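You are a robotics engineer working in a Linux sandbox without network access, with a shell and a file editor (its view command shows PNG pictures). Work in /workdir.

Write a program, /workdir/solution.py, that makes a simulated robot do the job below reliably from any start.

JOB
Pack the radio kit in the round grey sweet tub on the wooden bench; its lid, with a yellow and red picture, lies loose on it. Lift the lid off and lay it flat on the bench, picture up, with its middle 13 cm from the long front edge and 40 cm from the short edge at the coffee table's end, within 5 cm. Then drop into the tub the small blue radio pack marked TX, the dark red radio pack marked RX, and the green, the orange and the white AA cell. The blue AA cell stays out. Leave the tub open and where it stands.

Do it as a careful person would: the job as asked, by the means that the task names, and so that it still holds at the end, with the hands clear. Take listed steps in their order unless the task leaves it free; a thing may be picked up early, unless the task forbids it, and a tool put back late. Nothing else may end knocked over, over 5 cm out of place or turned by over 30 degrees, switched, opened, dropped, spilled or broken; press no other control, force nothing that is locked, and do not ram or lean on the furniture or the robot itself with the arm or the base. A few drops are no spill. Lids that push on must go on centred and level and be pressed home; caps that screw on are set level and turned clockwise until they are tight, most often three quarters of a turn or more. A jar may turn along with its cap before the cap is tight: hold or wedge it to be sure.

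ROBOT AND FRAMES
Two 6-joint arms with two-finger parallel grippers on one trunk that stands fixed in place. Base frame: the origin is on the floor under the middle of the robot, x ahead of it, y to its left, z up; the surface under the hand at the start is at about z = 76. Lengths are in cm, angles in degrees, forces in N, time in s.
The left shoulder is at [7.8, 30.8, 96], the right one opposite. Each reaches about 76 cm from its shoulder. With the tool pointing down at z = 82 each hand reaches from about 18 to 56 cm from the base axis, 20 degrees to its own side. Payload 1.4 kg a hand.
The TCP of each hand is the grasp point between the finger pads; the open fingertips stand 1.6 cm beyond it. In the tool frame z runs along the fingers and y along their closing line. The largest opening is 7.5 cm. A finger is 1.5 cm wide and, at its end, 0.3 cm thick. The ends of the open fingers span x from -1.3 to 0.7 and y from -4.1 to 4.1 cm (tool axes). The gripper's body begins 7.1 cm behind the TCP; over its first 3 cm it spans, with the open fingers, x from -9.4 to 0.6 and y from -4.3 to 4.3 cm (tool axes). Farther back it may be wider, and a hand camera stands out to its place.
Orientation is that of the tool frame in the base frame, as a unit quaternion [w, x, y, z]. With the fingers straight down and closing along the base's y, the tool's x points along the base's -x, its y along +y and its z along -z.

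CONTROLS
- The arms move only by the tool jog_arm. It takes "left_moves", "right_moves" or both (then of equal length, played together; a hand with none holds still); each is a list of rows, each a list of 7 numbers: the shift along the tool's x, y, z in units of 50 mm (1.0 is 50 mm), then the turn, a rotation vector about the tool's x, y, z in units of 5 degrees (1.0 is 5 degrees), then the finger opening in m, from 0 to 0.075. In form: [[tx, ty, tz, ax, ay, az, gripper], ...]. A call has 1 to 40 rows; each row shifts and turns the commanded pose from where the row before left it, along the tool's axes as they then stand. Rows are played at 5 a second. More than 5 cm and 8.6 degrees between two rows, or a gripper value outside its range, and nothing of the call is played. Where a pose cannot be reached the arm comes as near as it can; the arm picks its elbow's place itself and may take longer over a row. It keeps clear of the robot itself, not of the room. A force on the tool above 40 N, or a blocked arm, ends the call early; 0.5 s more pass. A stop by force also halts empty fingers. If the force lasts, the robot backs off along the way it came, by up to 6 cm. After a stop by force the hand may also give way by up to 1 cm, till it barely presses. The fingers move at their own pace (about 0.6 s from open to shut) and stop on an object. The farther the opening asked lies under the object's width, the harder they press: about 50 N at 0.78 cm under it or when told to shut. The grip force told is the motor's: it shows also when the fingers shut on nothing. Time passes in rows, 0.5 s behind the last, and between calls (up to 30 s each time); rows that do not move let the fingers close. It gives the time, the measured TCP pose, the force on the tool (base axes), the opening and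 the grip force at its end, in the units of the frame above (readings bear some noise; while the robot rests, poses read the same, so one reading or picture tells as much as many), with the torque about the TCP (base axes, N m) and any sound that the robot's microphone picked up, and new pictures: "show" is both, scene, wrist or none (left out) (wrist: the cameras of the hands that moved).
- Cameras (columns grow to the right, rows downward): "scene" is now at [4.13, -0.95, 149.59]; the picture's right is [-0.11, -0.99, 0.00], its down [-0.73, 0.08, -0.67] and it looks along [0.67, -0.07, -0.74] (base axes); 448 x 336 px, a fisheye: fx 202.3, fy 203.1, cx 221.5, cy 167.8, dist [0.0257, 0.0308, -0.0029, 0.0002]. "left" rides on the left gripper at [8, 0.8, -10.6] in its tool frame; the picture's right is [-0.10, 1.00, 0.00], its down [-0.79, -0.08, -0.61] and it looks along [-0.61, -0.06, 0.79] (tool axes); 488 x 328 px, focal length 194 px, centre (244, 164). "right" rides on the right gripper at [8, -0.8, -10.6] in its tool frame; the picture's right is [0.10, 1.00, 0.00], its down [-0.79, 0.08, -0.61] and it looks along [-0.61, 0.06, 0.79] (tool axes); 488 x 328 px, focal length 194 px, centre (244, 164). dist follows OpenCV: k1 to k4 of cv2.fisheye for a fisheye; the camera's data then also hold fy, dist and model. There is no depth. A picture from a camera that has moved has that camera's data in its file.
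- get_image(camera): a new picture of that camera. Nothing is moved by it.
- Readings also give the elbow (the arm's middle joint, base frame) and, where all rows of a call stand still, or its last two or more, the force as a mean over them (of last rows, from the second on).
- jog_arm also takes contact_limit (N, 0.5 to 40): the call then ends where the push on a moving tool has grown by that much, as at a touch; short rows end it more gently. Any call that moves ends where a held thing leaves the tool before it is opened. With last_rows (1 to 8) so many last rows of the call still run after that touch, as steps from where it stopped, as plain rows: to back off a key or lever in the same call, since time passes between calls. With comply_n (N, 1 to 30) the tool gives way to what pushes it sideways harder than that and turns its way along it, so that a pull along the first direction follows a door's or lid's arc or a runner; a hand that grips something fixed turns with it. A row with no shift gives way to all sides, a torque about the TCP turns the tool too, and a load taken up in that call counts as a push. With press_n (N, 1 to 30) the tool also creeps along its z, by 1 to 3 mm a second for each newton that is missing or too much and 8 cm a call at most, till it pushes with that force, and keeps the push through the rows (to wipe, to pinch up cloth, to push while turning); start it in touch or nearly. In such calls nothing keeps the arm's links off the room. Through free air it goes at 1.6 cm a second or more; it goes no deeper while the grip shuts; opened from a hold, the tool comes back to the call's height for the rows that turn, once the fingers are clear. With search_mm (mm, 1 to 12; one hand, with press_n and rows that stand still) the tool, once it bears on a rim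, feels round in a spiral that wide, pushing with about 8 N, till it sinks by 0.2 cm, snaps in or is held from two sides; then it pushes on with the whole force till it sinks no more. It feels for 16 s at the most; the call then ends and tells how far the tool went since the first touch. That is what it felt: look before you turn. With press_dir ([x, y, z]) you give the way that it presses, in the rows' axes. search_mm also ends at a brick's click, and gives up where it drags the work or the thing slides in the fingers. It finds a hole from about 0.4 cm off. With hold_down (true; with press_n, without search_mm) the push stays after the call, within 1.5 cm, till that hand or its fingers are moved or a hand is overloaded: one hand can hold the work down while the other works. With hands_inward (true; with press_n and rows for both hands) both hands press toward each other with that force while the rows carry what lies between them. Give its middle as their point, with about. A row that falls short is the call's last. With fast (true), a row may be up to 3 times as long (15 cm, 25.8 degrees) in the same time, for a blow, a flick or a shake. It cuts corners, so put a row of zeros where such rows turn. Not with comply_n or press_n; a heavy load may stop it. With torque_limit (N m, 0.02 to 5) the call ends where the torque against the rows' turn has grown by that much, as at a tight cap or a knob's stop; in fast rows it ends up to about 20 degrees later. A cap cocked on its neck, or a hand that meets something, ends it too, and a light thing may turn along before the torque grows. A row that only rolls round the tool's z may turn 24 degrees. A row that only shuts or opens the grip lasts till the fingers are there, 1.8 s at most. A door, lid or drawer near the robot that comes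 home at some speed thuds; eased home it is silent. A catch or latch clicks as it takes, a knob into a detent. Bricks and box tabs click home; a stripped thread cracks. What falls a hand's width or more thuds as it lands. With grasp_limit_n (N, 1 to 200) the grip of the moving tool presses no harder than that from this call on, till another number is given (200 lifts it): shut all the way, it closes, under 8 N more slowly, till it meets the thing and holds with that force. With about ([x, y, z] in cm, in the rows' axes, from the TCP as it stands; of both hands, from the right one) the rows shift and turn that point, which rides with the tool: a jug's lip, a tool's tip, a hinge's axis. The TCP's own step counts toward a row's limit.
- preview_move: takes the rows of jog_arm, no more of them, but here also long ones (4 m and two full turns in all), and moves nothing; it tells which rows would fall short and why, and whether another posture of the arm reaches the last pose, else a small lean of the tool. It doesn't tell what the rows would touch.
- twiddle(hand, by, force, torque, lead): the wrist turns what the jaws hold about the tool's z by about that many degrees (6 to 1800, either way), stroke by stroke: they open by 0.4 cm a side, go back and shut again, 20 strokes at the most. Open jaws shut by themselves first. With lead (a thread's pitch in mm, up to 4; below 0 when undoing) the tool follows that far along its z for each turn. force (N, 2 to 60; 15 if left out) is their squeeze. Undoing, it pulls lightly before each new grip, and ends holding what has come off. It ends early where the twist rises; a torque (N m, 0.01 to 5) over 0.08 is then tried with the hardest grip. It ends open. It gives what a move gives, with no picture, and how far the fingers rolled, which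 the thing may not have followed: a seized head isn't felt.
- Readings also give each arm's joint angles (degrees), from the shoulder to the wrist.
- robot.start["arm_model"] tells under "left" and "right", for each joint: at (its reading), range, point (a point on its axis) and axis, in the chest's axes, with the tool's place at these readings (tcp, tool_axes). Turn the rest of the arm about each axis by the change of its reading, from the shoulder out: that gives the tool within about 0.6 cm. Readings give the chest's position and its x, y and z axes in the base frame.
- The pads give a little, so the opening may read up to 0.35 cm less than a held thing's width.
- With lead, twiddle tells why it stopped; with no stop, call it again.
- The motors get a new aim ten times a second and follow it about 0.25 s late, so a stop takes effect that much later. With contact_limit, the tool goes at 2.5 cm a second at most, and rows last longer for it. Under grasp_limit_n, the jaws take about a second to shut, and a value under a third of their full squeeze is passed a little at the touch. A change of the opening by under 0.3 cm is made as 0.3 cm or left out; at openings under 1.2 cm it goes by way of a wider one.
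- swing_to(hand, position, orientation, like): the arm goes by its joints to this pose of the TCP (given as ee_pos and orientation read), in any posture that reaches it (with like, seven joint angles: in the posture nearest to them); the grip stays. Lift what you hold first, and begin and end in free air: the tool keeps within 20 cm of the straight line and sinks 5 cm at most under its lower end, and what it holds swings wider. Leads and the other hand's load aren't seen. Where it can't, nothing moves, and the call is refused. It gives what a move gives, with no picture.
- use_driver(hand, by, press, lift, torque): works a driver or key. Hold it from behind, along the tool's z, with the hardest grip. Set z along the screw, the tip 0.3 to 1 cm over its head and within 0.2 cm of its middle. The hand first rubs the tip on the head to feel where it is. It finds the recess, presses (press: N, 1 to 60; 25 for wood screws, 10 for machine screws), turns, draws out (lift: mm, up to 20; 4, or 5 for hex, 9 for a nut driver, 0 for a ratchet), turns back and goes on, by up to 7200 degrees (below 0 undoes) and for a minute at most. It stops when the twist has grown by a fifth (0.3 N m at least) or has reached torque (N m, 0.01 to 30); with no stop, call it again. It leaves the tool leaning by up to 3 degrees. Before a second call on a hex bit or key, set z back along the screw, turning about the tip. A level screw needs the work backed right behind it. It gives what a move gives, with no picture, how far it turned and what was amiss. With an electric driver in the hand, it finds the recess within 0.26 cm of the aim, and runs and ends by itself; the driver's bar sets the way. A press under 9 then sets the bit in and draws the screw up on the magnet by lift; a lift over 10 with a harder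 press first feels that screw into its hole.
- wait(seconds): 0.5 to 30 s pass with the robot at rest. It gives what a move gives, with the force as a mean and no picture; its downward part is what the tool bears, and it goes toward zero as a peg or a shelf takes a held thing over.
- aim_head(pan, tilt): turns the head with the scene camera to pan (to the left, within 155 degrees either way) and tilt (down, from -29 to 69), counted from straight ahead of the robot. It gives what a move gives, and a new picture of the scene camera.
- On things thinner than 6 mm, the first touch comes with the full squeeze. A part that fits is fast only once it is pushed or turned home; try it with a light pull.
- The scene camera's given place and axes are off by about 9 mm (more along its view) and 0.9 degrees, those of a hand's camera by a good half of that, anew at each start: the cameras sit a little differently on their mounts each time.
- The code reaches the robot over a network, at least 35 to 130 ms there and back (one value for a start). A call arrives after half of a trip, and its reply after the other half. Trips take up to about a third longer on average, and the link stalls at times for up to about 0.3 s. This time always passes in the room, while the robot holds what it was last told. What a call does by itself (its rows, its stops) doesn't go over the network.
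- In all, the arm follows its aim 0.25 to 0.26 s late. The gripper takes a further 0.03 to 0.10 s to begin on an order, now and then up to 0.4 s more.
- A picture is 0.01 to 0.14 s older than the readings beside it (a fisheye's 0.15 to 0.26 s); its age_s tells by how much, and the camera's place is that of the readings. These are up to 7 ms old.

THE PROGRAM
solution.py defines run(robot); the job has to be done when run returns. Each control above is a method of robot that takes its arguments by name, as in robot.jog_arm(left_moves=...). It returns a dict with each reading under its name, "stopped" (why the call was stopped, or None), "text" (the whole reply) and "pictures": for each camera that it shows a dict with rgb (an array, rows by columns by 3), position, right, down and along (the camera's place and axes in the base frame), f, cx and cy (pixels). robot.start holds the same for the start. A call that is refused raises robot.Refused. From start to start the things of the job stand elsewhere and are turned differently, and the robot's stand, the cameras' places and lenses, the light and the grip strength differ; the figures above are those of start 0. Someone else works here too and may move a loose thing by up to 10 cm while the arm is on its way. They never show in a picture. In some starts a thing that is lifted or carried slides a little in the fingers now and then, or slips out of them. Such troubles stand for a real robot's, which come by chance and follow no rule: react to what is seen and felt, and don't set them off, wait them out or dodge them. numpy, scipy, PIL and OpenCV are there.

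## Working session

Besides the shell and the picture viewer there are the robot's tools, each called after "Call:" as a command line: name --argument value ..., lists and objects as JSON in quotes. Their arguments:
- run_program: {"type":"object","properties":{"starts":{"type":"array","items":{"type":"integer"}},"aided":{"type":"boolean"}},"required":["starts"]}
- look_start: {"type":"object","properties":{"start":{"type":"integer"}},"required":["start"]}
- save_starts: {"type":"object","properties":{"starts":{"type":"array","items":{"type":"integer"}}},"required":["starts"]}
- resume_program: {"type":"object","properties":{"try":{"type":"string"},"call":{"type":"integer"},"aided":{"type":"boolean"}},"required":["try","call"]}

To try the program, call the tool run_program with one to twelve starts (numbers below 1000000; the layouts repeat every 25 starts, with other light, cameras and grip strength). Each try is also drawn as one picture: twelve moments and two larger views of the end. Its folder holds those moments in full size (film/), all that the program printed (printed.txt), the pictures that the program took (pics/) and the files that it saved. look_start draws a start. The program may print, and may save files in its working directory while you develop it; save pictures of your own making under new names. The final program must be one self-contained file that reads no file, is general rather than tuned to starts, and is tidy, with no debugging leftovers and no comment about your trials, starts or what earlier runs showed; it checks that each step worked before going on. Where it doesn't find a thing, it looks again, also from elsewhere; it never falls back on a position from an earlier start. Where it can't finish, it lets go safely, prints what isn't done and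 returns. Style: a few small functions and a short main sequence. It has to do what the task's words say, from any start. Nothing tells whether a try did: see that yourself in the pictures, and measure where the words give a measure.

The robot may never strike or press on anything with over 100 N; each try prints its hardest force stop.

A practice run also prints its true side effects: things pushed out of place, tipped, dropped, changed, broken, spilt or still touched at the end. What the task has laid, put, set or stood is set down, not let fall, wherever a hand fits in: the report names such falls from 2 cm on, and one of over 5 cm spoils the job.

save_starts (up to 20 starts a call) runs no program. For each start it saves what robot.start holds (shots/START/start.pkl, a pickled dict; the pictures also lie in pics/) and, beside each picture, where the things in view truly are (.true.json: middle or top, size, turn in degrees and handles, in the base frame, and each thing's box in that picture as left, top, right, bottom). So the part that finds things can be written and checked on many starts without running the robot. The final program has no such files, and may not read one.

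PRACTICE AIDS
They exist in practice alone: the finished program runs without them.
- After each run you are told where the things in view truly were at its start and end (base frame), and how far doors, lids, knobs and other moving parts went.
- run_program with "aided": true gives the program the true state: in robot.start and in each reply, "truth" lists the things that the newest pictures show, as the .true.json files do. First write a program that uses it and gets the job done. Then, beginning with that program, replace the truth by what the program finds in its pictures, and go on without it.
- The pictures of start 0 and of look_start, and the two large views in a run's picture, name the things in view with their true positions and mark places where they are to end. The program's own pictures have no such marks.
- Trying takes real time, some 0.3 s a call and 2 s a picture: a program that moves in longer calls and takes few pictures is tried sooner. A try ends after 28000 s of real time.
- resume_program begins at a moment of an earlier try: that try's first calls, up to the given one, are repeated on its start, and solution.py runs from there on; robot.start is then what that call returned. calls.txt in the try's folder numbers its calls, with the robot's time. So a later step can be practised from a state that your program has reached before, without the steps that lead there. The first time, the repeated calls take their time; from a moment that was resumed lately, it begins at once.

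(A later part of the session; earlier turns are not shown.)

```bash
cd /workdir; ls runs/003_start0 runs/003_start0/*/; cut -c1-600 runs/003_start0/printed.txt | grep -v '^left_\|^chest'; head -5 runs/003_start0/calls.txt | cut -c1-300
```

```text
runs/003_start0:
calls.txt
film
film.png
pics
printed.txt
solution.py

runs/003_start0/film/:
00_0s.png
01_5s.png
02_9s.png
03_9s.png
04_15s.png
05_20s.png
06_27s.png
07_33s.png
08_38s.png
09_38s.png
10_39s.png
11_39s.png

runs/003_start0/pics/:
000_left.json
000_left.png
000_right.json
000_right.png
000_scene.json
000_scene.png
016_right.json
016_right.png
016_scene.json
016_scene.png
037_right.json
037_right.png
051_right.json
051_right.png
053_scene.json
053_scene.png
/workdir/runs/003_start0 True ['Refused', 'start']
start 0.0 [ 31.83 -23.26 100.19] [ 0.46 -0.23 -0.11] [0.7, -0.6, 0.1] 7.5 0.1 None
zero 0.8 [ 31.84 -23.27 100.19] [ 0.46 -0.23 -0.23] [0.0, -0.8, 0.4] 7.5 0.0 None
zero 1.6 [ 31.84 -23.27 100.19] [ 0.46 -0.23 -0.23] [0.1, 0.3, -0.4] 7.5 0.0 None
zero 2.4 [ 31.84 -23.27 100.19] [ 0.46 -0.23 -0.23] [0.8, 0.6, -0.8] 7.5 0.0 None
t: 2.4
right_ee_pos: [31.84, -23.27, 100.19]
right_orientation: [0.002, 0.002, 1.0, 0.004]
right_ft_force: [0.8, 0.6, -0.8]
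right_mean force: [0.01, 0.1, 0.17]
right_ft_torque: [0.03, -0.02, 0.0]
right_gripper_width: 7.5
right_gripper_force: 0.0
right_joint angles: [12.2, 8.1, 0.0, 90.9, 80.7, 89.6, 12.4]
right_elbow: [11.59, -28.8, 122.11]
right joints allow a turn about the tool's z of: [110.0, -140.0]
head pan, tilt: [-6.2, 47.6]
['stopped', 'text', 't', 'left_ee_pos', 'left_orientation', 'left_ft_force', 'left_mean force', 'left_ft_torque', 'left_gripper_width', 'left_gripper_force', 'left_joint angles', 'left_elbow', 'right_ee_pos', 'right_orientation', 'right_ft_force', 'right_mean force', 'right_ft_torque', 'right_gripper_width', 'right_gripper_force', 'right_joint angles', 'right_elbow', "right joints allow a turn about the tool's z of", 'chest position', 'chest axes', 'head pan, tilt', 'truth', 'pictures']
45 25 1 every row is in reach
45 25 -1 every row is in reach
10 8 1 right hand would fall short: row 13, 14 (row 13: the arm would meet the robot's body; short by 1.3 cm and 4.0 degrees; no clear posture reaches the last pose from here; it does with the tool turned by [-1.0, 21.0, 21.0] degrees about the base axes)
10 8 -1 right hand would fall short: row 15, 16 (row 15: the arm would meet the robot's body; short by 2.0 cm and 8.0 degrees; no clear posture reaches the last pose from here; it does with the tool turned by [-7.0, 20.0, -21.0] degrees about the base axes)
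0 5 -1 right hand would fall short: row 14, 15 (row 14: the arm would meet the robot's body; short by 2.1 cm and 8.0 degrees; no clear posture reaches the last pose from here; it does with the tool turned by [-2.0, 21.0, -21.0] degrees about the base axes)
20 15 -1 right hand would fall short: row 15, 16 (row 15: the arm would meet the robot's body; short by 0.7 cm and 3.0 degrees; no clear posture reaches the last pose from here; it does with the tool turned by [-5.0, 14.0, 0.0] degrees about the base axes)
20 15 1 right hand would fall short: row 13 (row 13: the arm would meet the robot's body; short by 1.6 cm and 5.0 degrees; no clear posture reaches the last pose from here; it does with the tool turned by [-5.0, 14.0, 0.0] degrees about the base axes)
['stopped', 'text', 'right hand would fall short', 'truth', 'pictures']
go 5.1 [ 37.75 -37.83  90.22] [-0.11  0.   -0.11] [-7.0, 2.2, -1.3] 7.5 0.1 None
zero 5.9 [ 37.76 -37.84  90.22] [-0.11  0.   -0.11] [-4.0, 1.6, 0.4] 7.5 0.0 None
zero 6.7 [ 37.77 -37.84  90.22] [-0.11  0.   -0.11] [-5.1, 1.2, -1.2] 7.5 0.1 None
zero 7.5 [ 37.77 -37.84  90.22] [-0.11  0.   -0.11] [-3.8, 1.7, -0.8] 7.5 0.1 None
down10 8.9 [ 38.49 -37.97  80.47] [-0.34 -0.46  0.  ] [-0.2, -0.2, 2.7] 2.95 0.1 None
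zero 9.8 [ 38.48 -37.96  80.47] [-0.34 -0.46  0.  ] [1.8, 0.2, 1.7] 2.95 0.2 None
zero 10.6 [ 38.47 -37.96  80.47] [-0.34 -0.46  0.  ] [0.3, -0.5, 1.4] 2.95 0.1 None
zero 11.4 [ 38.47 -37.96  80.46] [-0.34 -0.46  0.  ] [-0.5, 0.8, 1.9] 2.95 0.0 None
x-2mm 12.3 [ 38.04 -37.92  80.11] [-0.11 -0.11 -0.11] [4.5, -1.1, 0.0] 2.95 0.1 None
x-2mm 13.1 [ 37.66 -37.89  79.9 ] [-0.11  0.34 -0.11] [3.9, 0.0, 0.0] 2.95 0.1 None
x-2mm 13.9 [ 37.46 -37.86  79.74] [ 0.    0.57 -0.11] [7.1, -1.4, -2.2] 2.95 0.0 None
x-2mm 14.7 [ 37.18 -37.85  79.7 ] [ 0.    0.8  -0.11] [4.0, 0.5, -0.9] 2.95 0.0 None
x-2mm 15.5 [ 36.94 -37.85  79.73] [0.  0.8 0. ] [6.1, -0.7, -0.8] 2.95 0.1 None
y+2mm 16.3 [ 36.86 -37.75  79.72] [0.  0.8 0. ] [3.0, -0.6, -1.5] 2.95 0.0 None
y+2mm 17.1 [ 36.9  -37.64  79.73] [0.   0.8  0.11] [4.2, -0.8, -1.0] 2.95 0.1 None
y+2mm 17.9 [ 36.85 -37.42  79.73] [0.   0.69 0.  ] [4.7, -0.9, -1.8] 2.95 0.1 None
y+2mm 18.7 [ 36.92 -37.29  79.7 ] [0.   0.57 0.  ] [2.5, -1.4, 0.1] 2.95 0.0 None
y+2mm 19.5 [ 36.93 -37.09  79.73] [0.   0.57 0.  ] [4.2, -0.7, -1.1] 2.95 0.0 None
z+2mm 20.4 [ 36.96 -37.13  79.83] [0.   0.46 0.  ] [3.0, -1.4, -2.3] 2.95 0.0 None
z+2mm 21.1 [ 36.84 -37.09  79.93] [0.  0.8 0. ] [0.5, -0.5, -2.7] 2.95 0.1 None
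z+2mm 22.0 [ 36.81 -36.99  80.1 ] [0.   0.92 0.  ] [-0.6, -0.5, -0.8] 2.95 0.1 None
z+2mm 22.8 [ 36.81 -36.97  80.29] [0.   0.69 0.  ] [1.7, -0.6, -2.3] 2.95 0.1 None
z+2mm 23.6 [ 36.69 -36.97  80.41] [0.   1.03 0.  ] [0.9, -0.8, -2.8] 2.95 0.0 None
touch 27.2 [ 37.37 -37.17  77.56] [-0.34 -0.57 -0.11] [-0.2, -0.4, 0.6] 2.95 0.1 stopped in row 15 (right hand): the force on the tool changed by as much as was asked; the commanded pose now lies on the row's line, as far along as the tool got
t: 27.2
right_ee_pos: [37.37, -37.17, 77.56]
right_orientation: [0.005, 0.001, 1.0, -0.003]
right_ft_force: [-0.2, -0.4, 0.6]
right_ft_torque: [-0.02, 0.05, 0.0]
right_gripper_width: 2.95
right_gripper_force: 0.1
right_joint angles: [-11.3, 34.2, 0.0, 109.5, 35.6, 90.1, -11.2]
right_elbow: [22.49, -33.31, 117.8]
right joints allow a turn about the tool's z of: [130.0, -110.0]
head pan, tilt: [-6.2, 47.6]
stopped in row 15 (right hand): the force on the tool changed by as much as was asked; the commanded pose now lies on the row's line, as far along as the tool got
zero 28.0 [ 37.37 -37.17  77.55] [-0.34 -0.57 -0.11] [-0.6, -0.4, 0.2] 2.95 0.0 None
zero 28.9 [ 37.37 -37.17  77.55] [-0.34 -0.57 -0.11] [0.7, 0.3, 0.7] 2.95 0.0 None
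zero 29.6 [ 37.37 -37.17  77.55] [-0.34 -0.57 -0.11] [1.2, -0.4, 0.5] 2.95 0.1 None
z+2mm 30.5 [ 37.35 -37.18  77.57] [-0.34 -0.57 -0.11] [0.1, -0.6, -1.2] 2.95 0.1 None
z+2mm 31.3 [ 37.25 -37.16  77.6 ] [-0.23 -0.46 -0.11] [1.0, -0.3, -0.8] 2.95 0.1 None
z+2mm 32.1 [ 37.18 -37.11  77.65] [-0.23 -0.23  0.  ] [1.8, -1.1, -2.2] 2.95 0.1 None
z+2mm 32.9 [ 36.98 -37.07  77.82] [-0.11  0.23  0.  ] [0.7, -0.1, -4.9] 2.95 0.0 None
z+2mm 33.7 [ 36.93 -37.06  77.97] [-0.11  0.34 -0.11] [-0.4, 0.0, -2.1] 2.95 0.1 None
z+2mm 34.5 [ 36.98 -37.08  78.14] [-0.11  0.11  0.  ] [0.2, -0.3, -2.5] 2.95 0.0 None
z+2mm 35.3 [ 36.88 -37.1   78.39] [-0.11  0.34 -0.11] [0.1, -0.2, -3.3] 2.95 0.1 None
z+2mm 36.1 [ 36.9  -37.17  78.58] [-0.11  0.23 -0.23] [3.9, 0.0, -2.9] 2.95 0.1 None
up 37.9 [ 37.   -37.09  93.37] [-0.11  0.34 -0.23] [-0.5, 0.8, -2.5] 0.0 38.7 None
t: 39.2
right_ee_pos: [37.02, -37.08, 93.37]
right_orientation: [-0.003, 0.002, 1.0, -0.001]
right_ft_force: [0.4, -0.5, -2.2]
right_ft_torque: [-0.01, -0.01, -0.01]
right_gripper_width: 0.0
right_gripper_force: 38.3
right_joint angles: [-11.3, 20.5, 0.0, 91.0, 68.8, 90.1, -11.1]
right_elbow: [17.01, -32.21, 120.69]
head pan, tilt: [0.0, 60.0] [{'name': 'sweet tub lid', 'centre': [40.7, 4.0, 81.3], 'size': [18.4, 18.4, 0.5], 'yaw': -90.0, 'tilt': 0, 'foot_top_z': [81.0, 81.5]}, {'name': 'green AA cell', 'centre': [32.1, -17.9, 76.7], 'size': [1.4, 5.0, 1.4], 'yaw': 62.0, 'tilt': 0, 'foot_top_z': [76.0, 77.3]}, {'name': 'sweet tub', 'centre': [43.0, 5.0, 78.5], 'size': [17.6, 17.2, 5.0], 'yaw': -90.0, 'tilt': 0, 'foot_top_z': [76.0, 81.0]}, {'name': 'orange AA cell', 'centre': [44.5, -24.5, 76.7], 'size': [1.4, 5.0, 1.4], 'yaw': -150.0, 'tilt': 0, 'foot_top_z': [76.0, 77.3]}, {'name': 'white AA cell', 'cen
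1 0.8 s jog_arm
2 1.6 s jog_arm
3 2.4 s jog_arm
4 2.5 s preview_move
5 2.6 s preview_move
```

View /workdir/runs/003_start0/film.png

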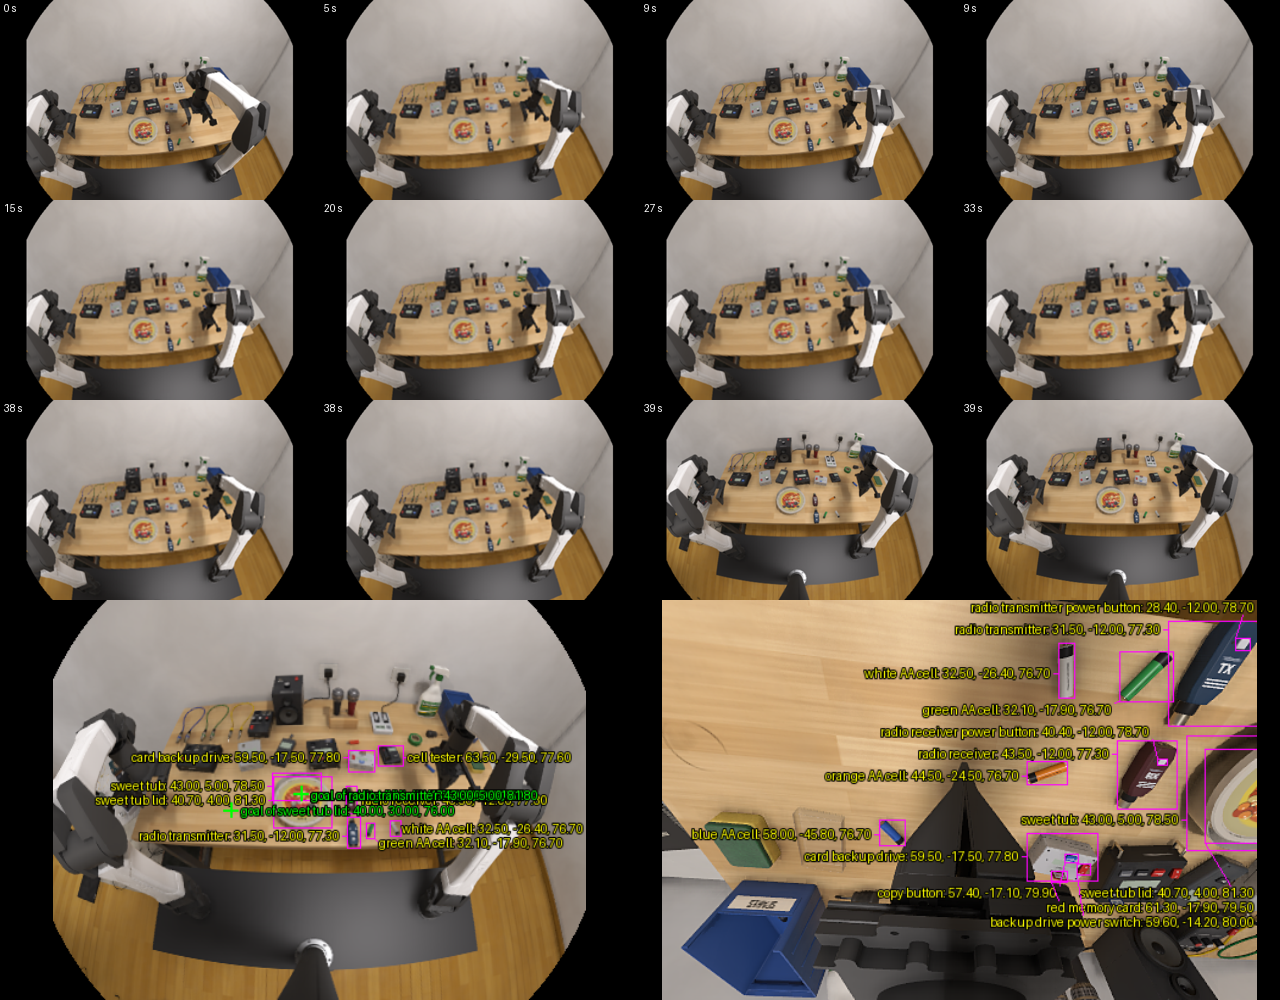

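```bash
cd /workdir; cat > dev/lib.py <<'E'
import numpy as np, os, sys, pickle
from scipy.spatial.transform import Rotation as Rt
np.set_printoptions(precision=2,suppress=True,linewidth=200)
D=np.diag([-1.,1,-1])
def pose(r,h):
    q=r[h+'_orientation'];return np.array(r[h+'_ee_pos']),Rt.from_quat(q[1:]+q[:1]).as_matrix()
def rows(p0,R0,p1,R1,g,step=3.,ang=6.):
    rv=Rt.from_matrix(R0.T@R1).as_rotvec();n=int(max(1,np.ceil(np.linalg.norm(p1-p0)/step),np.ceil(np.degrees(np.linalg.norm(rv))/ang)))
    out=[]
    for i in range(n):
        R=R0@Rt.from_rotvec(rv*i/n).as_matrix()
        out.append([*map(float,R.T@(p1-p0)/n/5),*map(float,np.degrees(rv)/n/5),g/100])
    return out
def side(az,pitch,s=-1):
    a,b=np.radians([az,pitch]);z=np.array([np.cos(a)*np.cos(b),np.sin(a)*np.cos(b),-np.sin(b)])
    x=s*np.array([-np.sin(a),np.cos(a),0]);return np.c_[x,np.cross(z,x),z]
def down(yaw=0,lean=0):
    return Rt.from_euler('z',yaw,degrees=True).as_matrix()@Rt.from_euler('y',-lean,degrees=True).as_matrix()@D
def unit(az): return np.array([np.cos(np.radians(az)),np.sin(np.radians(az)),0])
class Arm:
    def __init__(s,robot,h):
        s.robot,s.h,s.r=robot,h,robot.start;s.g=s.r[h+'_gripper_width'];s.g=min(s.g,7.5);s.log=[]
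    @property
    def pose(s): return pose(s.r,s.h)
    def go(s,p=None,R=None,g=None,step=3.,ang=6.,tag='',**kw):
        p0,R0=s.pose;p=p0 if p is None else np.array(p,float);R=R0 if R is None else R
        if g is not None:s.g=g
        s.r=s.robot.jog_arm(**{s.h+'_moves':rows(p0,R0,p,R,s.g,step,ang)},**kw)
        p1,R1=s.pose;r=s.r;h=s.h
        print(tag,h,r['t'],'at',p1,'err',p1-p,np.degrees(Rt.from_matrix(R1@R.T).as_rotvec()).round(1),'F',r[h+'_ft_force'],'w',r[h+'_gripper_width'],r[h+'_gripper_force'],r[h+'_joint angles'],r['stopped'] or '',[ (k,r[k]) for k in r if 'short' in k or 'sound' in k or 'hear' in k] or '')
        if r['pictures']: s.keep(tag,r)
        return s.r
    def keep(s,tag,r):
        s.log.append((tag,r));pickle.dump(s.log,open(f'log_{s.h}.pkl','wb'))
    def ok(s,*way):
        p,R=s.pose;out=[]
        for p1,R1 in way: out+=rows(p,R,p1,R1,s.g,5,8);p,R=p1,R1
        a=s.robot.preview_move(**{s.h+'_moves':out});t=a['text']
        return '.' if 'every row' in t else 'B' if 'body' in t else 'x'
def truth(r,name):
    return next((t for t in r['truth'] if t['name']==name),None)
E
cat > solution.py <<'E'
import sys; sys.path.insert(0,'/workdir/dev')
from lib import *
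def run(robot):
    A=Arm(robot,'right');L=Arm(robot,'left')
    for g in [7.5,5,3,0]: A.go(g=g,show='wrist',tag=f'open{g}')
    A.go([36,-12,92],side(60,45),g=4)
    for c in [(40.7,4),(40.7,-1)]:
      for back,dz in [(0,0),(4,1),(0,7)]:
        print(c,back,dz)
        for az in [25,35,45,55,65,75]:
            print('  ',az,''.join(A.ok((np.r_[c,81.3+dz]-(8.7+back)*unit(az),side(az,pi))) for pi in [5,10,15,20,25,30,35]))
    c=np.array([40.7,4,81.3]);az=45;pi=28
    A.go(c-12.7*unit(az)+[0,0,5],side(az,pi),show='both',tag='pre1')
    A.go(c-12.7*unit(az)+[0,0,1],side(az,pi),step=1,show='both',tag='pre2')
    L.go([42,12,92],down(-150+180,0)); 
    L.go([36,14,92],down(-100,30),show='both',tag='side'); 
E
```

```text
(no output)
```

Call:
run_program --starts '[0]'

```text
start 0: the program ran to its end; ended at 45 s after 261 calls; force stops 0; side effects: none; picture: runs/004_start0/film.png
truly, at the start (base frame, cm): sweet tub lid middle [40.7, 4.0, 81.3], turned -90.0 degrees; green AA cell middle [32.1, -17.9, 76.7], turned 62.0 degrees; sweet tub middle [43.0, 5.0, 78.5], turned -90.0 degrees; orange AA cell middle [44.5, -24.5, 76.7], turned -150.0 degrees; white AA cell middle [32.5, -26.4, 76.7], turned 111.0 degrees; radio receiver middle [43.5, -12.0, 77.3], turned -90.0 degrees; radio transmitter middle [31.5, -12.0, 77.3], turned -90.0 degrees; radio transmitter power button middle [28.4, -12.0, 78.7], slid to -0.0 (shut 0.0, open 0.2); copy button middle [57.4, -17.1, 79.9], slid to -0.0 (shut 0.0, open 0.2); backup drive power switch middle [59.6, -14.2, 80.0], turned to -12.0 degrees (shut -12.0, open 12.0); cable test button middle [58.6, 42.0, 80.5], slid to -0.0 (shut 0.0, open 0.2); card backup drive middle [59.5, -17.5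, 77.8], turned -101.0 degrees; red memory card middle [61.3, -17.9, 79.5], turned -101.0 degrees; erase button middle [59.4, -7.3, 80.5], slid to -0.0 (shut 0.0, open 0.2); cell test button middle [62.0, -31.4, 78.5], slid to -0.0 (shut 0.0, open 0.2); cable tester power switch middle [59.9, 53.1, 80.6], turned to -12.0 degrees (shut -12.0, open 12.0)
truly, at the end (base frame, cm): sweet tub lid middle [40.7, 4.0, 81.3], turned -90.0 degrees; green AA cell middle [32.1, -17.9, 76.7], turned 62.0 degrees; sweet tub middle [43.0, 5.0, 78.5], turned -90.0 degrees; white AA cell middle [32.5, -26.4, 76.7], turned 111.0 degrees; radio receiver middle [43.5, -12.0, 77.3], turned -90.0 degrees; radio transmitter middle [31.5, -12.0, 77.3], turned -90.0 degrees; radio transmitter power button middle [28.4, -12.0, 78.7], slid to -0.0 (shut 0.0, open 0.2); record button middle [58.6, -2.1, 80.5], slid to -0.0 (shut 0.0, open 0.2); stop button middle [59.0, -4.7, 80.5], slid to -0.0 (shut 0.0, open 0.2); recorder power switch middle [58.3, 0.6, 80.6], turned to -12.0 degrees (shut -12.0, open 12.0); pitch knob middle [59.6, 22.5, 80.9], turned to 135.0 degrees (shut 0.0, open 270.0); erase button middle [59.4, -7.3, 80.5], slid to -0.0 (shut 0.0, open 0.2); copy button middle [57.4, -17.1, 79.9], slid to -0.0 (shut 0.0, open 0.2); level meter power button middle [61.1, 12.8, 79.1], slid to -0.0 (shut 0.0, open 0.2); tone generator power switch middle [58.4, 26.7, 80.4], turned to -12.0 degrees (shut -12.0, open 12.0); backup drive power switch middle [59.6, -14.2, 80.0], turned to -12.0 degrees (shut -12.0, open 12.0)
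truly, parts that move: radio transmitter power button slides from 0 (shut) to 2 (open) mm: -0 at the start, -0 to -0 on the way, -0 at the end; copy button slides from 0 (shut) to 2 (open) mm: -0 at the start, -0 to -0 on the way, -0 at the end; backup drive power switch turns from -12 (shut) to 12 (open) degrees: -12 at the start, -12 to -12 on the way, -12 at the end; cable test button slides from 0 (shut) to 2 (open) mm: -0 at the start, -0 to -0 on the way, -0 at the end; erase button slides from 0 (shut) to 2 (open) mm: -0 at the start, -0 to -0 on the way, -0 at the end; cell test button slides from 0 (shut) to 2 (open) mm: -0 at the start, -0 to -0 on the way, -0 at the end; cable tester power switch turns from -12 (shut) to 12 (open) degrees: -12 at the start, -12 to -12 on the way, -12 at the end; stop button slides from 0 (shut) to 2 (open) mm: -0 at the start, -0 to -0 on the way, -0 at the end
open7.5 right 0.8 at [ 31.84 -23.27 100.19] err [ 0.01 -0.01  0.  ] [ 0.   0.  -0.1] F [0.0, -0.8, 0.4] w 7.5 0.0 [12.2, 8.1, 0.0, 90.9, 80.7, 89.6, 12.4]  
open5 right 1.8 at [ 31.85 -23.28 100.19] err [ 0.01 -0.01  0.  ] [0. 0. 0.] F [0.1, 0.4, -0.4] w 4.99 0.0 [12.2, 8.1, 0.0, 90.9, 80.7, 89.6, 12.4]  
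open3 right 2.8 at [ 31.85 -23.28 100.19] err [0. 0. 0.] [0. 0. 0.] F [0.8, 0.7, -0.8] w 2.99 0.0 [12.2, 8.1, 0.0, 90.9, 80.7, 89.6, 12.4]  
open0 right 3.8 at [ 31.85 -23.29 100.19] err [ 0.   -0.01  0.  ] [0. 0. 0.] F [0.9, 0.2, 0.2] w 0.0 38.8 [12.2, 8.1, 0.0, 90.9, 80.7, 89.6, 12.4]  
 right 9.6 at [ 36.03 -11.96  92.42] err [0.03 0.04 0.42] [-0.  -0.3 -0.2] F [-2.4, -1.6, 2.6] w 4.0 0.2 [26.6, -14.1, 0.0, 145.8, 8.1, 67.3, -115.0]  
(40.7, 4) 0 0
   25 xBBBB..
   35 xxBB...
   45 xxxx...
   55 xxxx...
   65 xxx....
   75 xx....x
(40.7, 4) 4 1
   25 xBBBBB.
   35 xxxBB..
   45 xxxx...
   55 xxxx...
   65 xxxx...
   75 xx..xxx
(40.7, 4) 0 7
   25 x......
   35 x......
   45 xx.....
   55 xx.....
   65 xx.....
   75 x.....x
(40.7, -1) 0 0
   25 xxxBB..
   35 xxxx...
   45 xxxx...
   55 xxxx...
   65 xxx....
   75 xx.xxxx
(40.7, -1) 4 1
   25 xxBBBB.
   35 xxxxB..
   45 xxxxx..
   55 xxxxx..
   65 xxx...x
   75 xxxxxxx
(40.7, -1) 0 7
   25 x......
   35 xx.....
   45 xx.....
   55 xx.....
   65 xx.....
   75 x..xxxx
pre1 right 35.8 at [31.75 -4.92 86.08] err [ 0.03  0.06 -0.22] [ 0.1 -0.1  0.3] F [0.5, -0.1, 3.9] w 4.0 0.1 [55.2, 13.7, 0.0, 164.4, -60.0, 98.7, -85.2]  
pre2 right 37.3 at [31.44 -5.3  82.12] err [-0.28 -0.32 -0.18] [-0.4  0.3  0.3] F [0.1, -0.4, 4.3] w 4.0 0.1 [55.4, 30.1, 0.0, 164.9, -76.1, 98.9, -85.1]  
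 left 40.3 at [41.99 12.1  92.22] err [-0.01  0.1   0.22] [-0.3 -0.7 -0.5] F [-8.3, 3.7, -1.4] w 7.5 0.0 [21.5, 35.5, 0.0, 71.0, 72.8, 89.9, 51.2]  
side left 45.3 at [36.16 13.89 91.83] err [ 0.16 -0.11 -0.17] [0.5 0.7 0.5] F [6.6, -2.6, 1.2] w 7.5 0.0 [20.8, 13.2, 0.0, 104.0, 57.2, 60.9, -77.0]
```

```bash
cd /workdir; cat > dev/mont.py <<'E'
import sys,glob
from PIL import Image,ImageDraw
# mont.py out cols scale files...
out,cols,sc=sys.argv[1],int(sys.argv[2]),float(sys.argv[3]);fs=sys.argv[4:]
w,h=int(488*sc),int(336*sc);M=Image.new('RGB',(w*cols,h*((len(fs)+cols-1)//cols)))
for k,f in enumerate(fs):
    im=Image.open(f).convert('RGB');s=min(w/im.width,h/im.height);im=im.resize((int(im.width*s),int(im.height*s)),Image.LANCZOS)
    ImageDraw.Draw(im).text((3,3),'/'.join(f.split('/')[-3::2]),fill=(0,255,255));M.paste(im,((k%cols)*w,(k//cols)*h))
M.save(out)
E
ls runs/004_start0/pics/*.png; python3 dev/mont.py pics/m.png 3 1.3 $(ls runs/004_start0/pics/*.png | tail -n +5)
```

```text
runs/004_start0/pics/000_left.png
runs/004_start0/pics/000_right.png
runs/004_start0/pics/000_scene.png
runs/004_start0/pics/001_right.png
runs/004_start0/pics/002_right.png
runs/004_start0/pics/003_right.png
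runs/004_start0/pics/004_right.png
runs/004_start0/pics/263_right.png
runs/004_start0/pics/263_scene.png
runs/004_start0/pics/264_right.png
runs/004_start0/pics/264_scene.png
runs/004_start0/pics/266_left.png
runs/004_start0/pics/266_scene.png
```

View /workdir/pics/m.png

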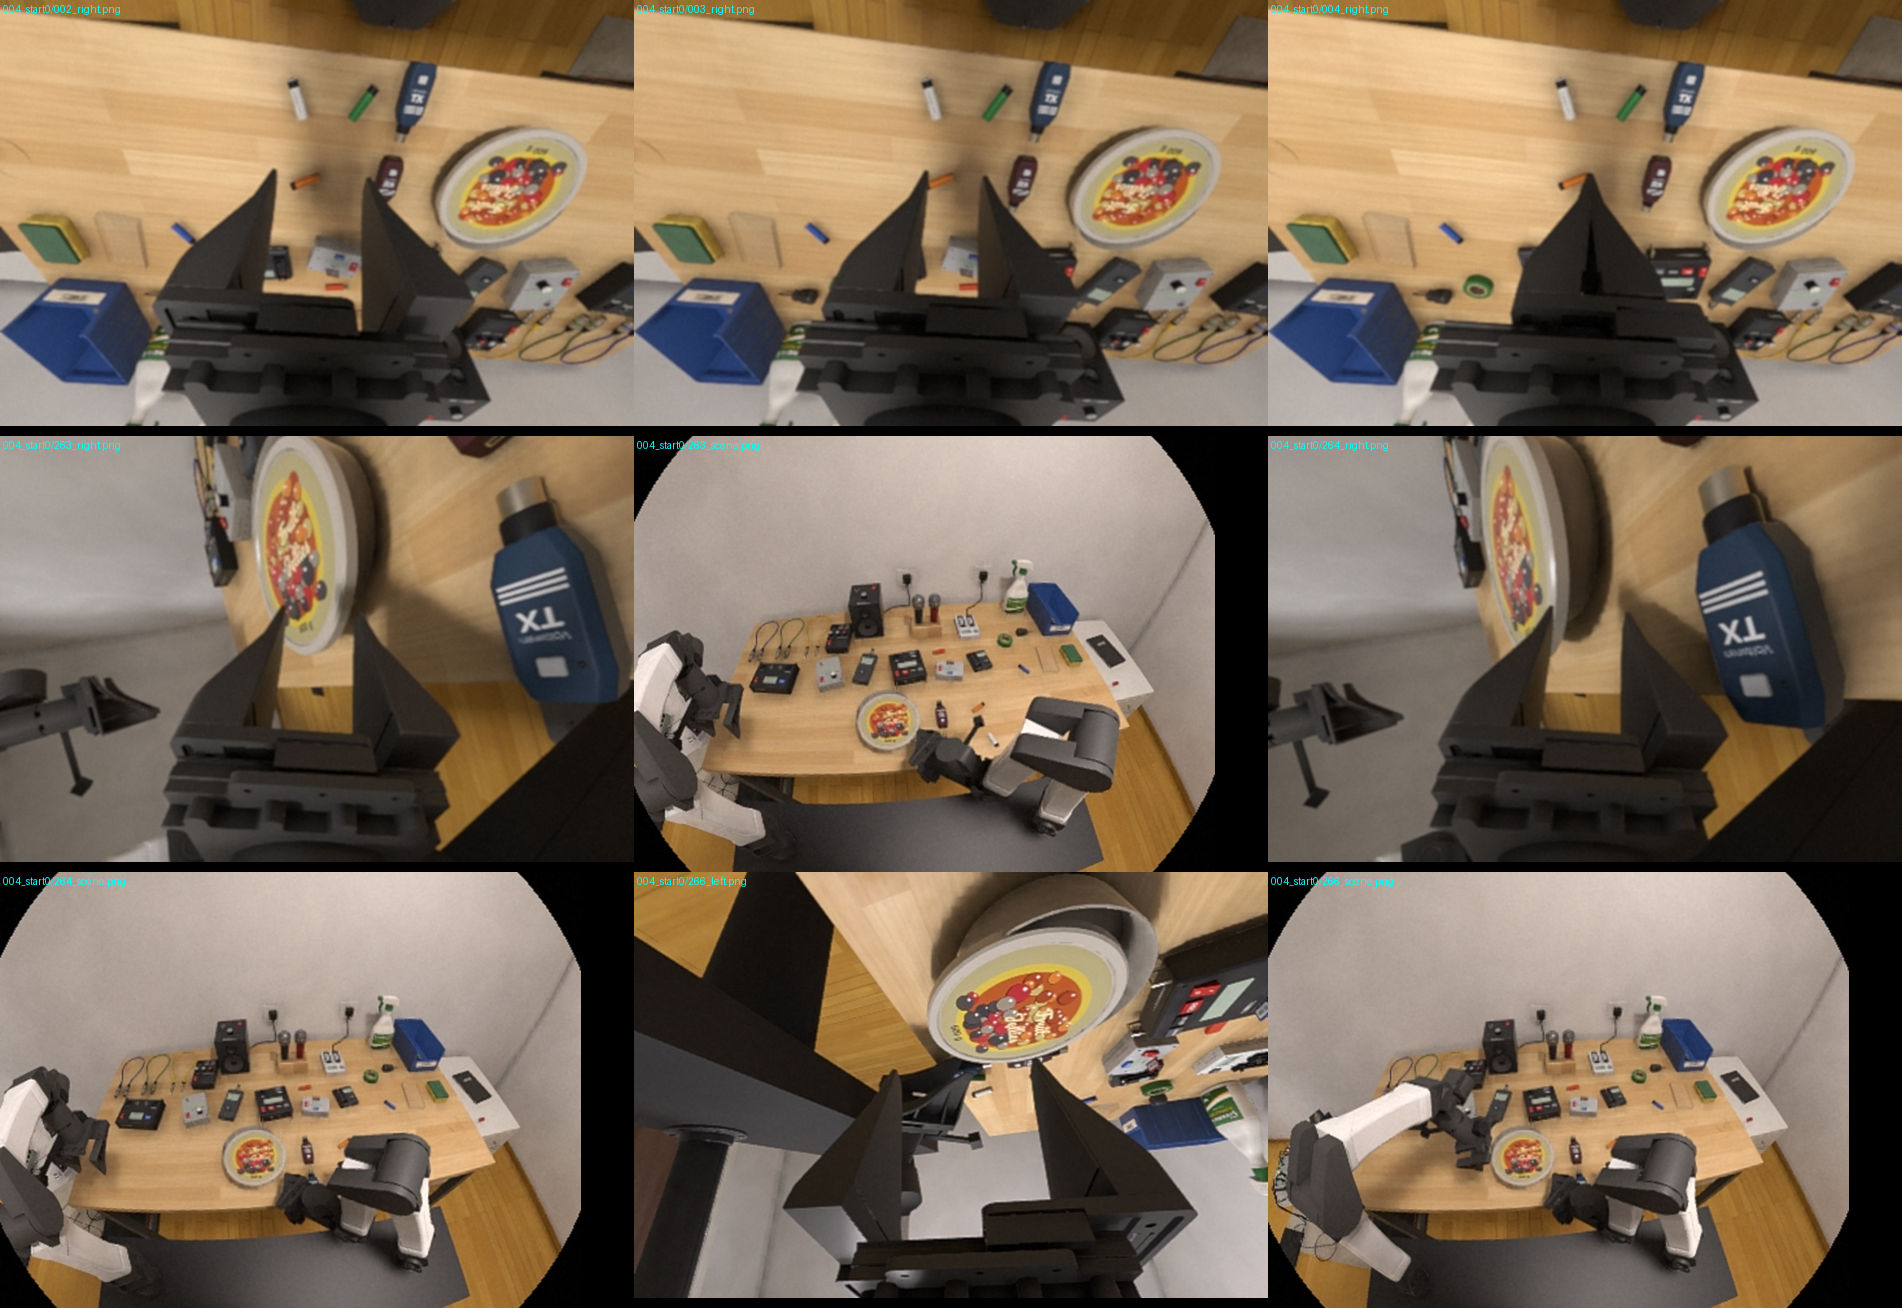

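```bash
cd /workdir; cat > solution.py <<'E'
import sys; sys.path.insert(0,'/workdir/dev')
from lib import *
UP=np.array([0,0,1.])
def rep(r):
    print('      ',[(t['name'][-3:],t['centre'],t['yaw'],t['tilt'],t['foot_top_z']) for t in r['truth'] if 'tub' in t['name']])
def run(robot):
    A=Arm(robot,'right')
    robot.aim_head(pan=15,tilt=60)
    c=np.array(truth(robot.start,'sweet tub lid')['centre']);goal=np.r_[c[:2]+[-.7,26],76]
    az=45;pi=28;u=unit(az);R=side(az,pi);kw=dict(show='both')
    A.go(c-13*u+[0,0,12],side(60,45),g=4)
    A.go(c-12.7*u+[0,0,5],R,tag='pre1')
    A.go(c-12.7*u+[0,0,.7],R,step=1,tag='pre2')
    A.go(c-12.7*u+[0,0,.7],R,step=1,tag='pre2',**kw)
    A.go(c-8.0*u+[0,0,.3],R,step=1,tag='in')
    rep(A.go(c-8.0*u+[0,0,.3],R,step=1,tag='in',**kw))
    rep(A.go(g=2.2,tag='snug',**kw))
    rep(A.go(c-7.7*u+[0,0,3],side(az,24),step=.5,tag='tilt',**kw))
    rep(A.go(c-7.3*u+[0,0,5],side(az,22),g=0,step=.5,tag='shut',**kw))
    rep(A.go(c-7.3*u+[0,0,9.5],side(az,18),step=1,tag='lift',**kw))
    az=35;u=unit(az)
    rep(A.go(goal-7.3*u+[0,0,14.5],side(az,18),step=2,tag='over',**kw))
    rep(A.go(goal-6.6*u+[0,0,6.5],side(az,22),step=1,tag='down',**kw))
    rep(A.go(g=2.5,tag='loose',**kw))
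    R=side(az,42)
    tip=goal-7.0*u+[0,0,.8]
    rep(A.go(tip-R@[0,1.75,1.6],R,g=3.5,step=.7,ang=3,tag='lay',**kw))
    rep(A.go(tip-R@[0,1.75,1.6]-4*u,R,step=.7,ang=3,tag='back',**kw))
    rep(A.go(tip-R@[0,1.75,1.6]-6*u+12*UP,R,tag='up',**kw))
E
```

```text
(no output)
```

Call:
run_program --starts '[0]' --aided true

```text
start 0: the program ran to its end; ended at 33 s after 17 calls; force stops 0; side effects: none; picture: runs/005_start0/film.png
truly, at the start (base frame, cm): sweet tub lid middle [40.7, 4.0, 81.3], turned -90.0 degrees; green AA cell middle [32.1, -17.9, 76.7], turned 62.0 degrees; sweet tub middle [43.0, 5.0, 78.5], turned -90.0 degrees; orange AA cell middle [44.5, -24.5, 76.7], turned -150.0 degrees; white AA cell middle [32.5, -26.4, 76.7], turned 111.0 degrees; radio receiver middle [43.5, -12.0, 77.3], turned -90.0 degrees; radio transmitter middle [31.5, -12.0, 77.3], turned -90.0 degrees; radio transmitter power button middle [28.4, -12.0, 78.7], slid to -0.0 (shut 0.0, open 0.2); copy button middle [57.4, -17.1, 79.9], slid to -0.0 (shut 0.0, open 0.2); backup drive power switch middle [59.6, -14.2, 80.0], turned to -12.0 degrees (shut -12.0, open 12.0); cable test button middle [58.6, 42.0, 80.5], slid to -0.0 (shut 0.0, open 0.2); card backup drive middle [59.5, -17.5, 77.8], turned -101.0 degrees; red memory card middle [61.3, -17.9, 79.5], turned -101.0 degrees; erase button middle [59.4, -7.3, 80.5], slid to -0.0 (shut 0.0, open 0.2); cell test button middle [62.0, -31.4, 78.5], slid to -0.0 (shut 0.0, open 0.2); cable tester power switch middle [59.9, 53.1, 80.6], turned to -12.0 degrees (shut -12.0, open 12.0)
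truly, at the end (base frame, cm): sweet tub lid middle [40.6, 30.7, 76.2], turned -95.0 degrees; sweet tub middle [42.7, 6.0, 78.5], turned -88.0 degrees; orange AA cell middle [44.5, -24.5, 76.7], turned -150.0 degrees; white AA cell middle [32.5, -26.4, 76.7], turned 111.0 degrees; radio receiver middle [43.5, -12.0, 77.3], turned -90.0 degrees; tone generator middle [62.5, 25.0, 78.0], turned -77.0 degrees; recorder power switch middle [58.3, 0.6, 80.6], turned to -12.0 degrees (shut -12.0, open 12.0); cable test button middle [58.6, 42.0, 80.5], slid to -0.0 (shut 0.0, open 0.2); sound level meter middle [65.5, 11.5, 77.4], turned -106.0 degrees; record button middle [58.6, -2.1, 80.5], slid to -0.0 (shut 0.0, open 0.2); cable tester power switch middle [59.9, 53.1, 80.6], turned to -12.0 degrees (shut -12.0, open 12.0); stop button middle [59.0, -4.7, 80.5], slid to -0.0 (shut 0.0, open 0.2); cable tester middle [62.2, 47.0, 78.2], turned -97.0 degrees; erase button middle [59.4, -7.3, 80.5], slid to -0.0 (shut 0.0, open 0.2); field recorder middle [62.2, -3.0, 78.1], turned -82.0 degrees
truly, parts that move: radio transmitter power button slides from 0 (shut) to 2 (open) mm: -0 at the start, -0 to -0 on the way, -0 at the end; copy button slides from 0 (shut) to 2 (open) mm: -0 at the start, -0 to -0 on the way, -0 at the end; backup drive power switch turns from -12 (shut) to 12 (open) degrees: -12 at the start, -12 to -12 on the way, -12 at the end; cable test button slides from 0 (shut) to 2 (open) mm: -0 at the start, -0 to -0 on the way, -0 at the end; erase button slides from 0 (shut) to 2 (open) mm: -0 at the start, -0 to -0 on the way, -0 at the end; cell test button slides from 0 (shut) to 2 (open) mm: -0 at the start, -0 to -0 on the way, -0 at the end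; cable tester power switch turns from -12 (shut) to 12 (open) degrees: -12 at the start, -12 to -12 on the way, -12 at the end; record button slides from 0 (shut) to 2 (open) mm: -0 at the start, -0 to -0 on the way, -0 at the end
 0, [81.0, 81.5]), ('tub', [43.0, 5.0, 78.5], -90.0, 0, [76.0, 81.0])]
tilt right 16.1 at [35.12 -1.64 83.1 ] err [-0.14 -0.2  -1.2 ] [-2.2  2.   0.3] F [1.5, 0.6, -5.8] w 2.2 0.0 [53.5, 30.0, 0.0, 153.9, -66.7, 97.5, -86.4]  
       [('lid', [40.7, 3.9, 81.4], -90.0, 2, [80.8, 82.1]), ('tub', [43.0, 5.0, 78.5], -90.0, 0, [76.0, 81.0])]
shut right 18.1 at [35.8  -1.2  86.94] err [ 0.26 -0.04  0.64] [ 1.4 -0.8 -0.7] F [0.8, 1.5, -2.6] w 0.37 49.7 [53.5, 25.2, 0.0, 154.7, -69.2, 98.5, -86.4]  
       [('lid', [41.3, 4.3, 82.8], -87.0, 22, [77.6, 87.9]), ('tub', [42.7, 5.9, 78.5], -88.0, 0, [76.0, 81.0])]
lift right 19.5 at [35.44 -1.27 90.19] err [-0.1  -0.11 -0.61] [-1.6  0.8  0.2] F [2.0, 0.8, -3.7] w 0.37 49.4 [53.7, 15.1, 0.0, 155.6, -60.9, 98.1, -87.6]  
       [('lid', [40.8, 4.4, 86.0], -86.0, 22, [81.0, 91.1]), ('tub', [42.7, 6.0, 78.5], -88.0, 0, [76.0, 81.0])]
over right 22.9 at [33.74 25.69 91.09] err [-0.28 -0.12  0.59] [ 0.4 -0.2  0.7] F [-1.7, -8.8, 1.3] w 0.37 49.9 [76.1, 52.7, 0.0, 82.0, -22.0, 127.9, -75.3]  
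       [('lid', [40.4, 30.5, 86.9], -96.0, 20, [82.3, 91.4]), ('tub', [42.7, 6.0, 78.5], -88.0, 0, [76.0, 81.0])]
down right 25.4 at [34.4  26.73 84.  ] err [-0.19  0.52  1.5 ] [ 2.2 -1.1 -0.2] F [-2.2, -7.2, 2.7] w 0.37 49.8 [75.7, 64.1, 0.0, 75.1, -23.9, 127.7, -72.7]  
       [('lid', [40.8, 31.4, 79.6], -96.0, 21, [74.6, 84.5]), ('tub', [42.7, 6.0, 78.5], -88.0, 0, [76.0, 81.0])]
loose right 27.2 at [34.35 26.8  84.15] err [-0.05  0.07  0.15] [ 0.2 -0.2 -0. ] F [-0.6, 0.8, -0.3] w 2.49 0.4 [75.7, 64.1, 0.0, 75.2, -24.3, 127.8, -72.8]  
       [('lid', [40.7, 31.4, 79.1], -97.0, 18, [74.8, 83.4]), ('tub', [42.7, 6.0, 78.5], -88.0, 0, [76.0, 81.0])]
lay right 29.4 at [34.51 26.12 79.8 ] err [0.26 0.15 0.63] [-0.4 -1.1 -0.6] F [-3.1, -10.3, 5.4] w 3.48 0.1 [73.5, 69.3, 0.0, 55.6, 13.9, 118.9, -62.4]  
       [('lid', [40.6, 30.8, 77.0], -96.0, 5, [75.7, 78.3]), ('tub', [42.7, 6.0, 78.5], -88.0, 0, [76.0, 81.0])]
back right 31.5 at [32.42 24.6  79.79] err [1.45 0.92 0.62] [ 3.8 -1.1 -0.5] F [4.0, 8.0, 1.7] w 3.43 0.1 [75.0, 62.0, 0.0, 71.8, 2.0, 119.0, -60.3]  
       [('lid', [40.6, 30.7, 76.2], -95.0, 0, [76.0, 76.5]), ('tub', [42.7, 6.0, 78.5], -88.0, 0, [76.0, 81.0])]
up right 33.0 at [28.59 21.59 87.42] err [-0.75 -0.94 -3.75] [-6.9  3.7  0.8] F [-0.2, -7.3, -2.0] w 3.48 0.1 [77.7, 50.4, 0.0, 69.0, 29.1, 118.0, -57.8]  
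       [('lid', [40.6, 30.7, 76.2], -95.0, 0, [76.0, 76.5]), ('tub', [42.7, 6.0, 78.5], -88.0, 0, [76.0, 81.0])]
```

```bash
cd /workdir; head -9 runs/005_start0/printed.txt; P=runs/005_start0/pics; ls $P/*right.png | tr '\n' ' '; python3 dev/mont.py pics/m.png 4 1 $(ls $P/*right.png | tail -n +2) $(ls $P/*scene.png | tail -n 1)
```

```text
 right 7.1 at [31.58 -5.11 93.63] err [0.07 0.08 0.33] [ 0.2 -0.3 -0.2] F [-0.7, 1.2, 2.0] w 4.0 0.1 [46.9, -15.0, 0.0, 144.4, 5.9, 81.1, -99.2]  
pre1 right 8.6 at [31.97 -5.05 86.34] err [ 0.25 -0.07  0.04] [-0.2  0.2  0.6] F [1.6, -1.3, 3.2] w 4.0 0.1 [54.5, 12.1, 0.0, 164.2, -57.7, 97.9, -85.8]  
pre2 right 10.2 at [31.45 -5.13 81.68] err [-0.27 -0.15 -0.32] [-0.2  0.4 -0.1] F [0.5, -1.5, 4.6] w 4.0 0.1 [55.7, 31.9, 0.0, 164.3, -77.2, 99.4, -84.6]  
pre2 right 11.0 at [31.58 -5.03 81.84] err [-0.14 -0.05 -0.16] [-0.2 -0.1 -0.1] F [-0.1, -2.7, 1.1] w 4.0 0.0 [55.8, 32.0, 0.0, 164.1, -77.5, 99.7, -84.9]  
in right 12.6 at [34.99 -1.39 82.07] err [-0.05  0.27  0.47] [ 1.  -0.7 -0.5] F [-2.3, -1.2, 2.7] w 4.0 0.1 [54.2, 33.7, 0.0, 153.2, -69.8, 98.4, -85.5]  
in right 13.4 at [35.06 -1.64 81.54] err [ 0.02  0.02 -0.06] [0.2 0.2 0.3] F [-0.7, 0.6, -0.3] w 4.0 0.0 [53.3, 33.9, 0.0, 153.2, -68.9, 96.9, -86.0]  
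       [('lid', [40.7, 4.0, 81.3], -90.0, 0, [81.0, 81.5]), ('tub', [43.0, 5.0, 78.5], -90.0, 0, [76.0, 81.0])]
snug right 14.4 at [35.37 -1.29 82.22] err [0.31 0.35 0.68] [ 1.5 -1.3  0. ] F [-1.1, -1.1, 1.6] w 2.2 0.5 [53.3, 33.9, 0.0, 153.0, -70.6, 97.0, -86.1]  
       [('lid', [40.7, 4.0, 81.3], -90.0, 0, [81.0, 81.5]), ('tub', [43.0, 5.0, 78.5], -90.0, 0, [76.0, 81.0])]
runs/005_start0/pics/000_right.png runs/005_start0/pics/006_right.png runs/005_start0/pics/008_right.png runs/005_start0/pics/009_right.png runs/005_start0/pics/010_right.png runs/005_start0/pics/011_right.png runs/005_start0/pics/012_right.png runs/005_start0/pics/013_right.png runs/005_start0/pics/014_right.png runs/005_start0/pics/015_right.png runs/005_start0/pics/016_right.png runs/005_start0/pics/017_right.png runs/005_start0/pics/018_right.png 
```

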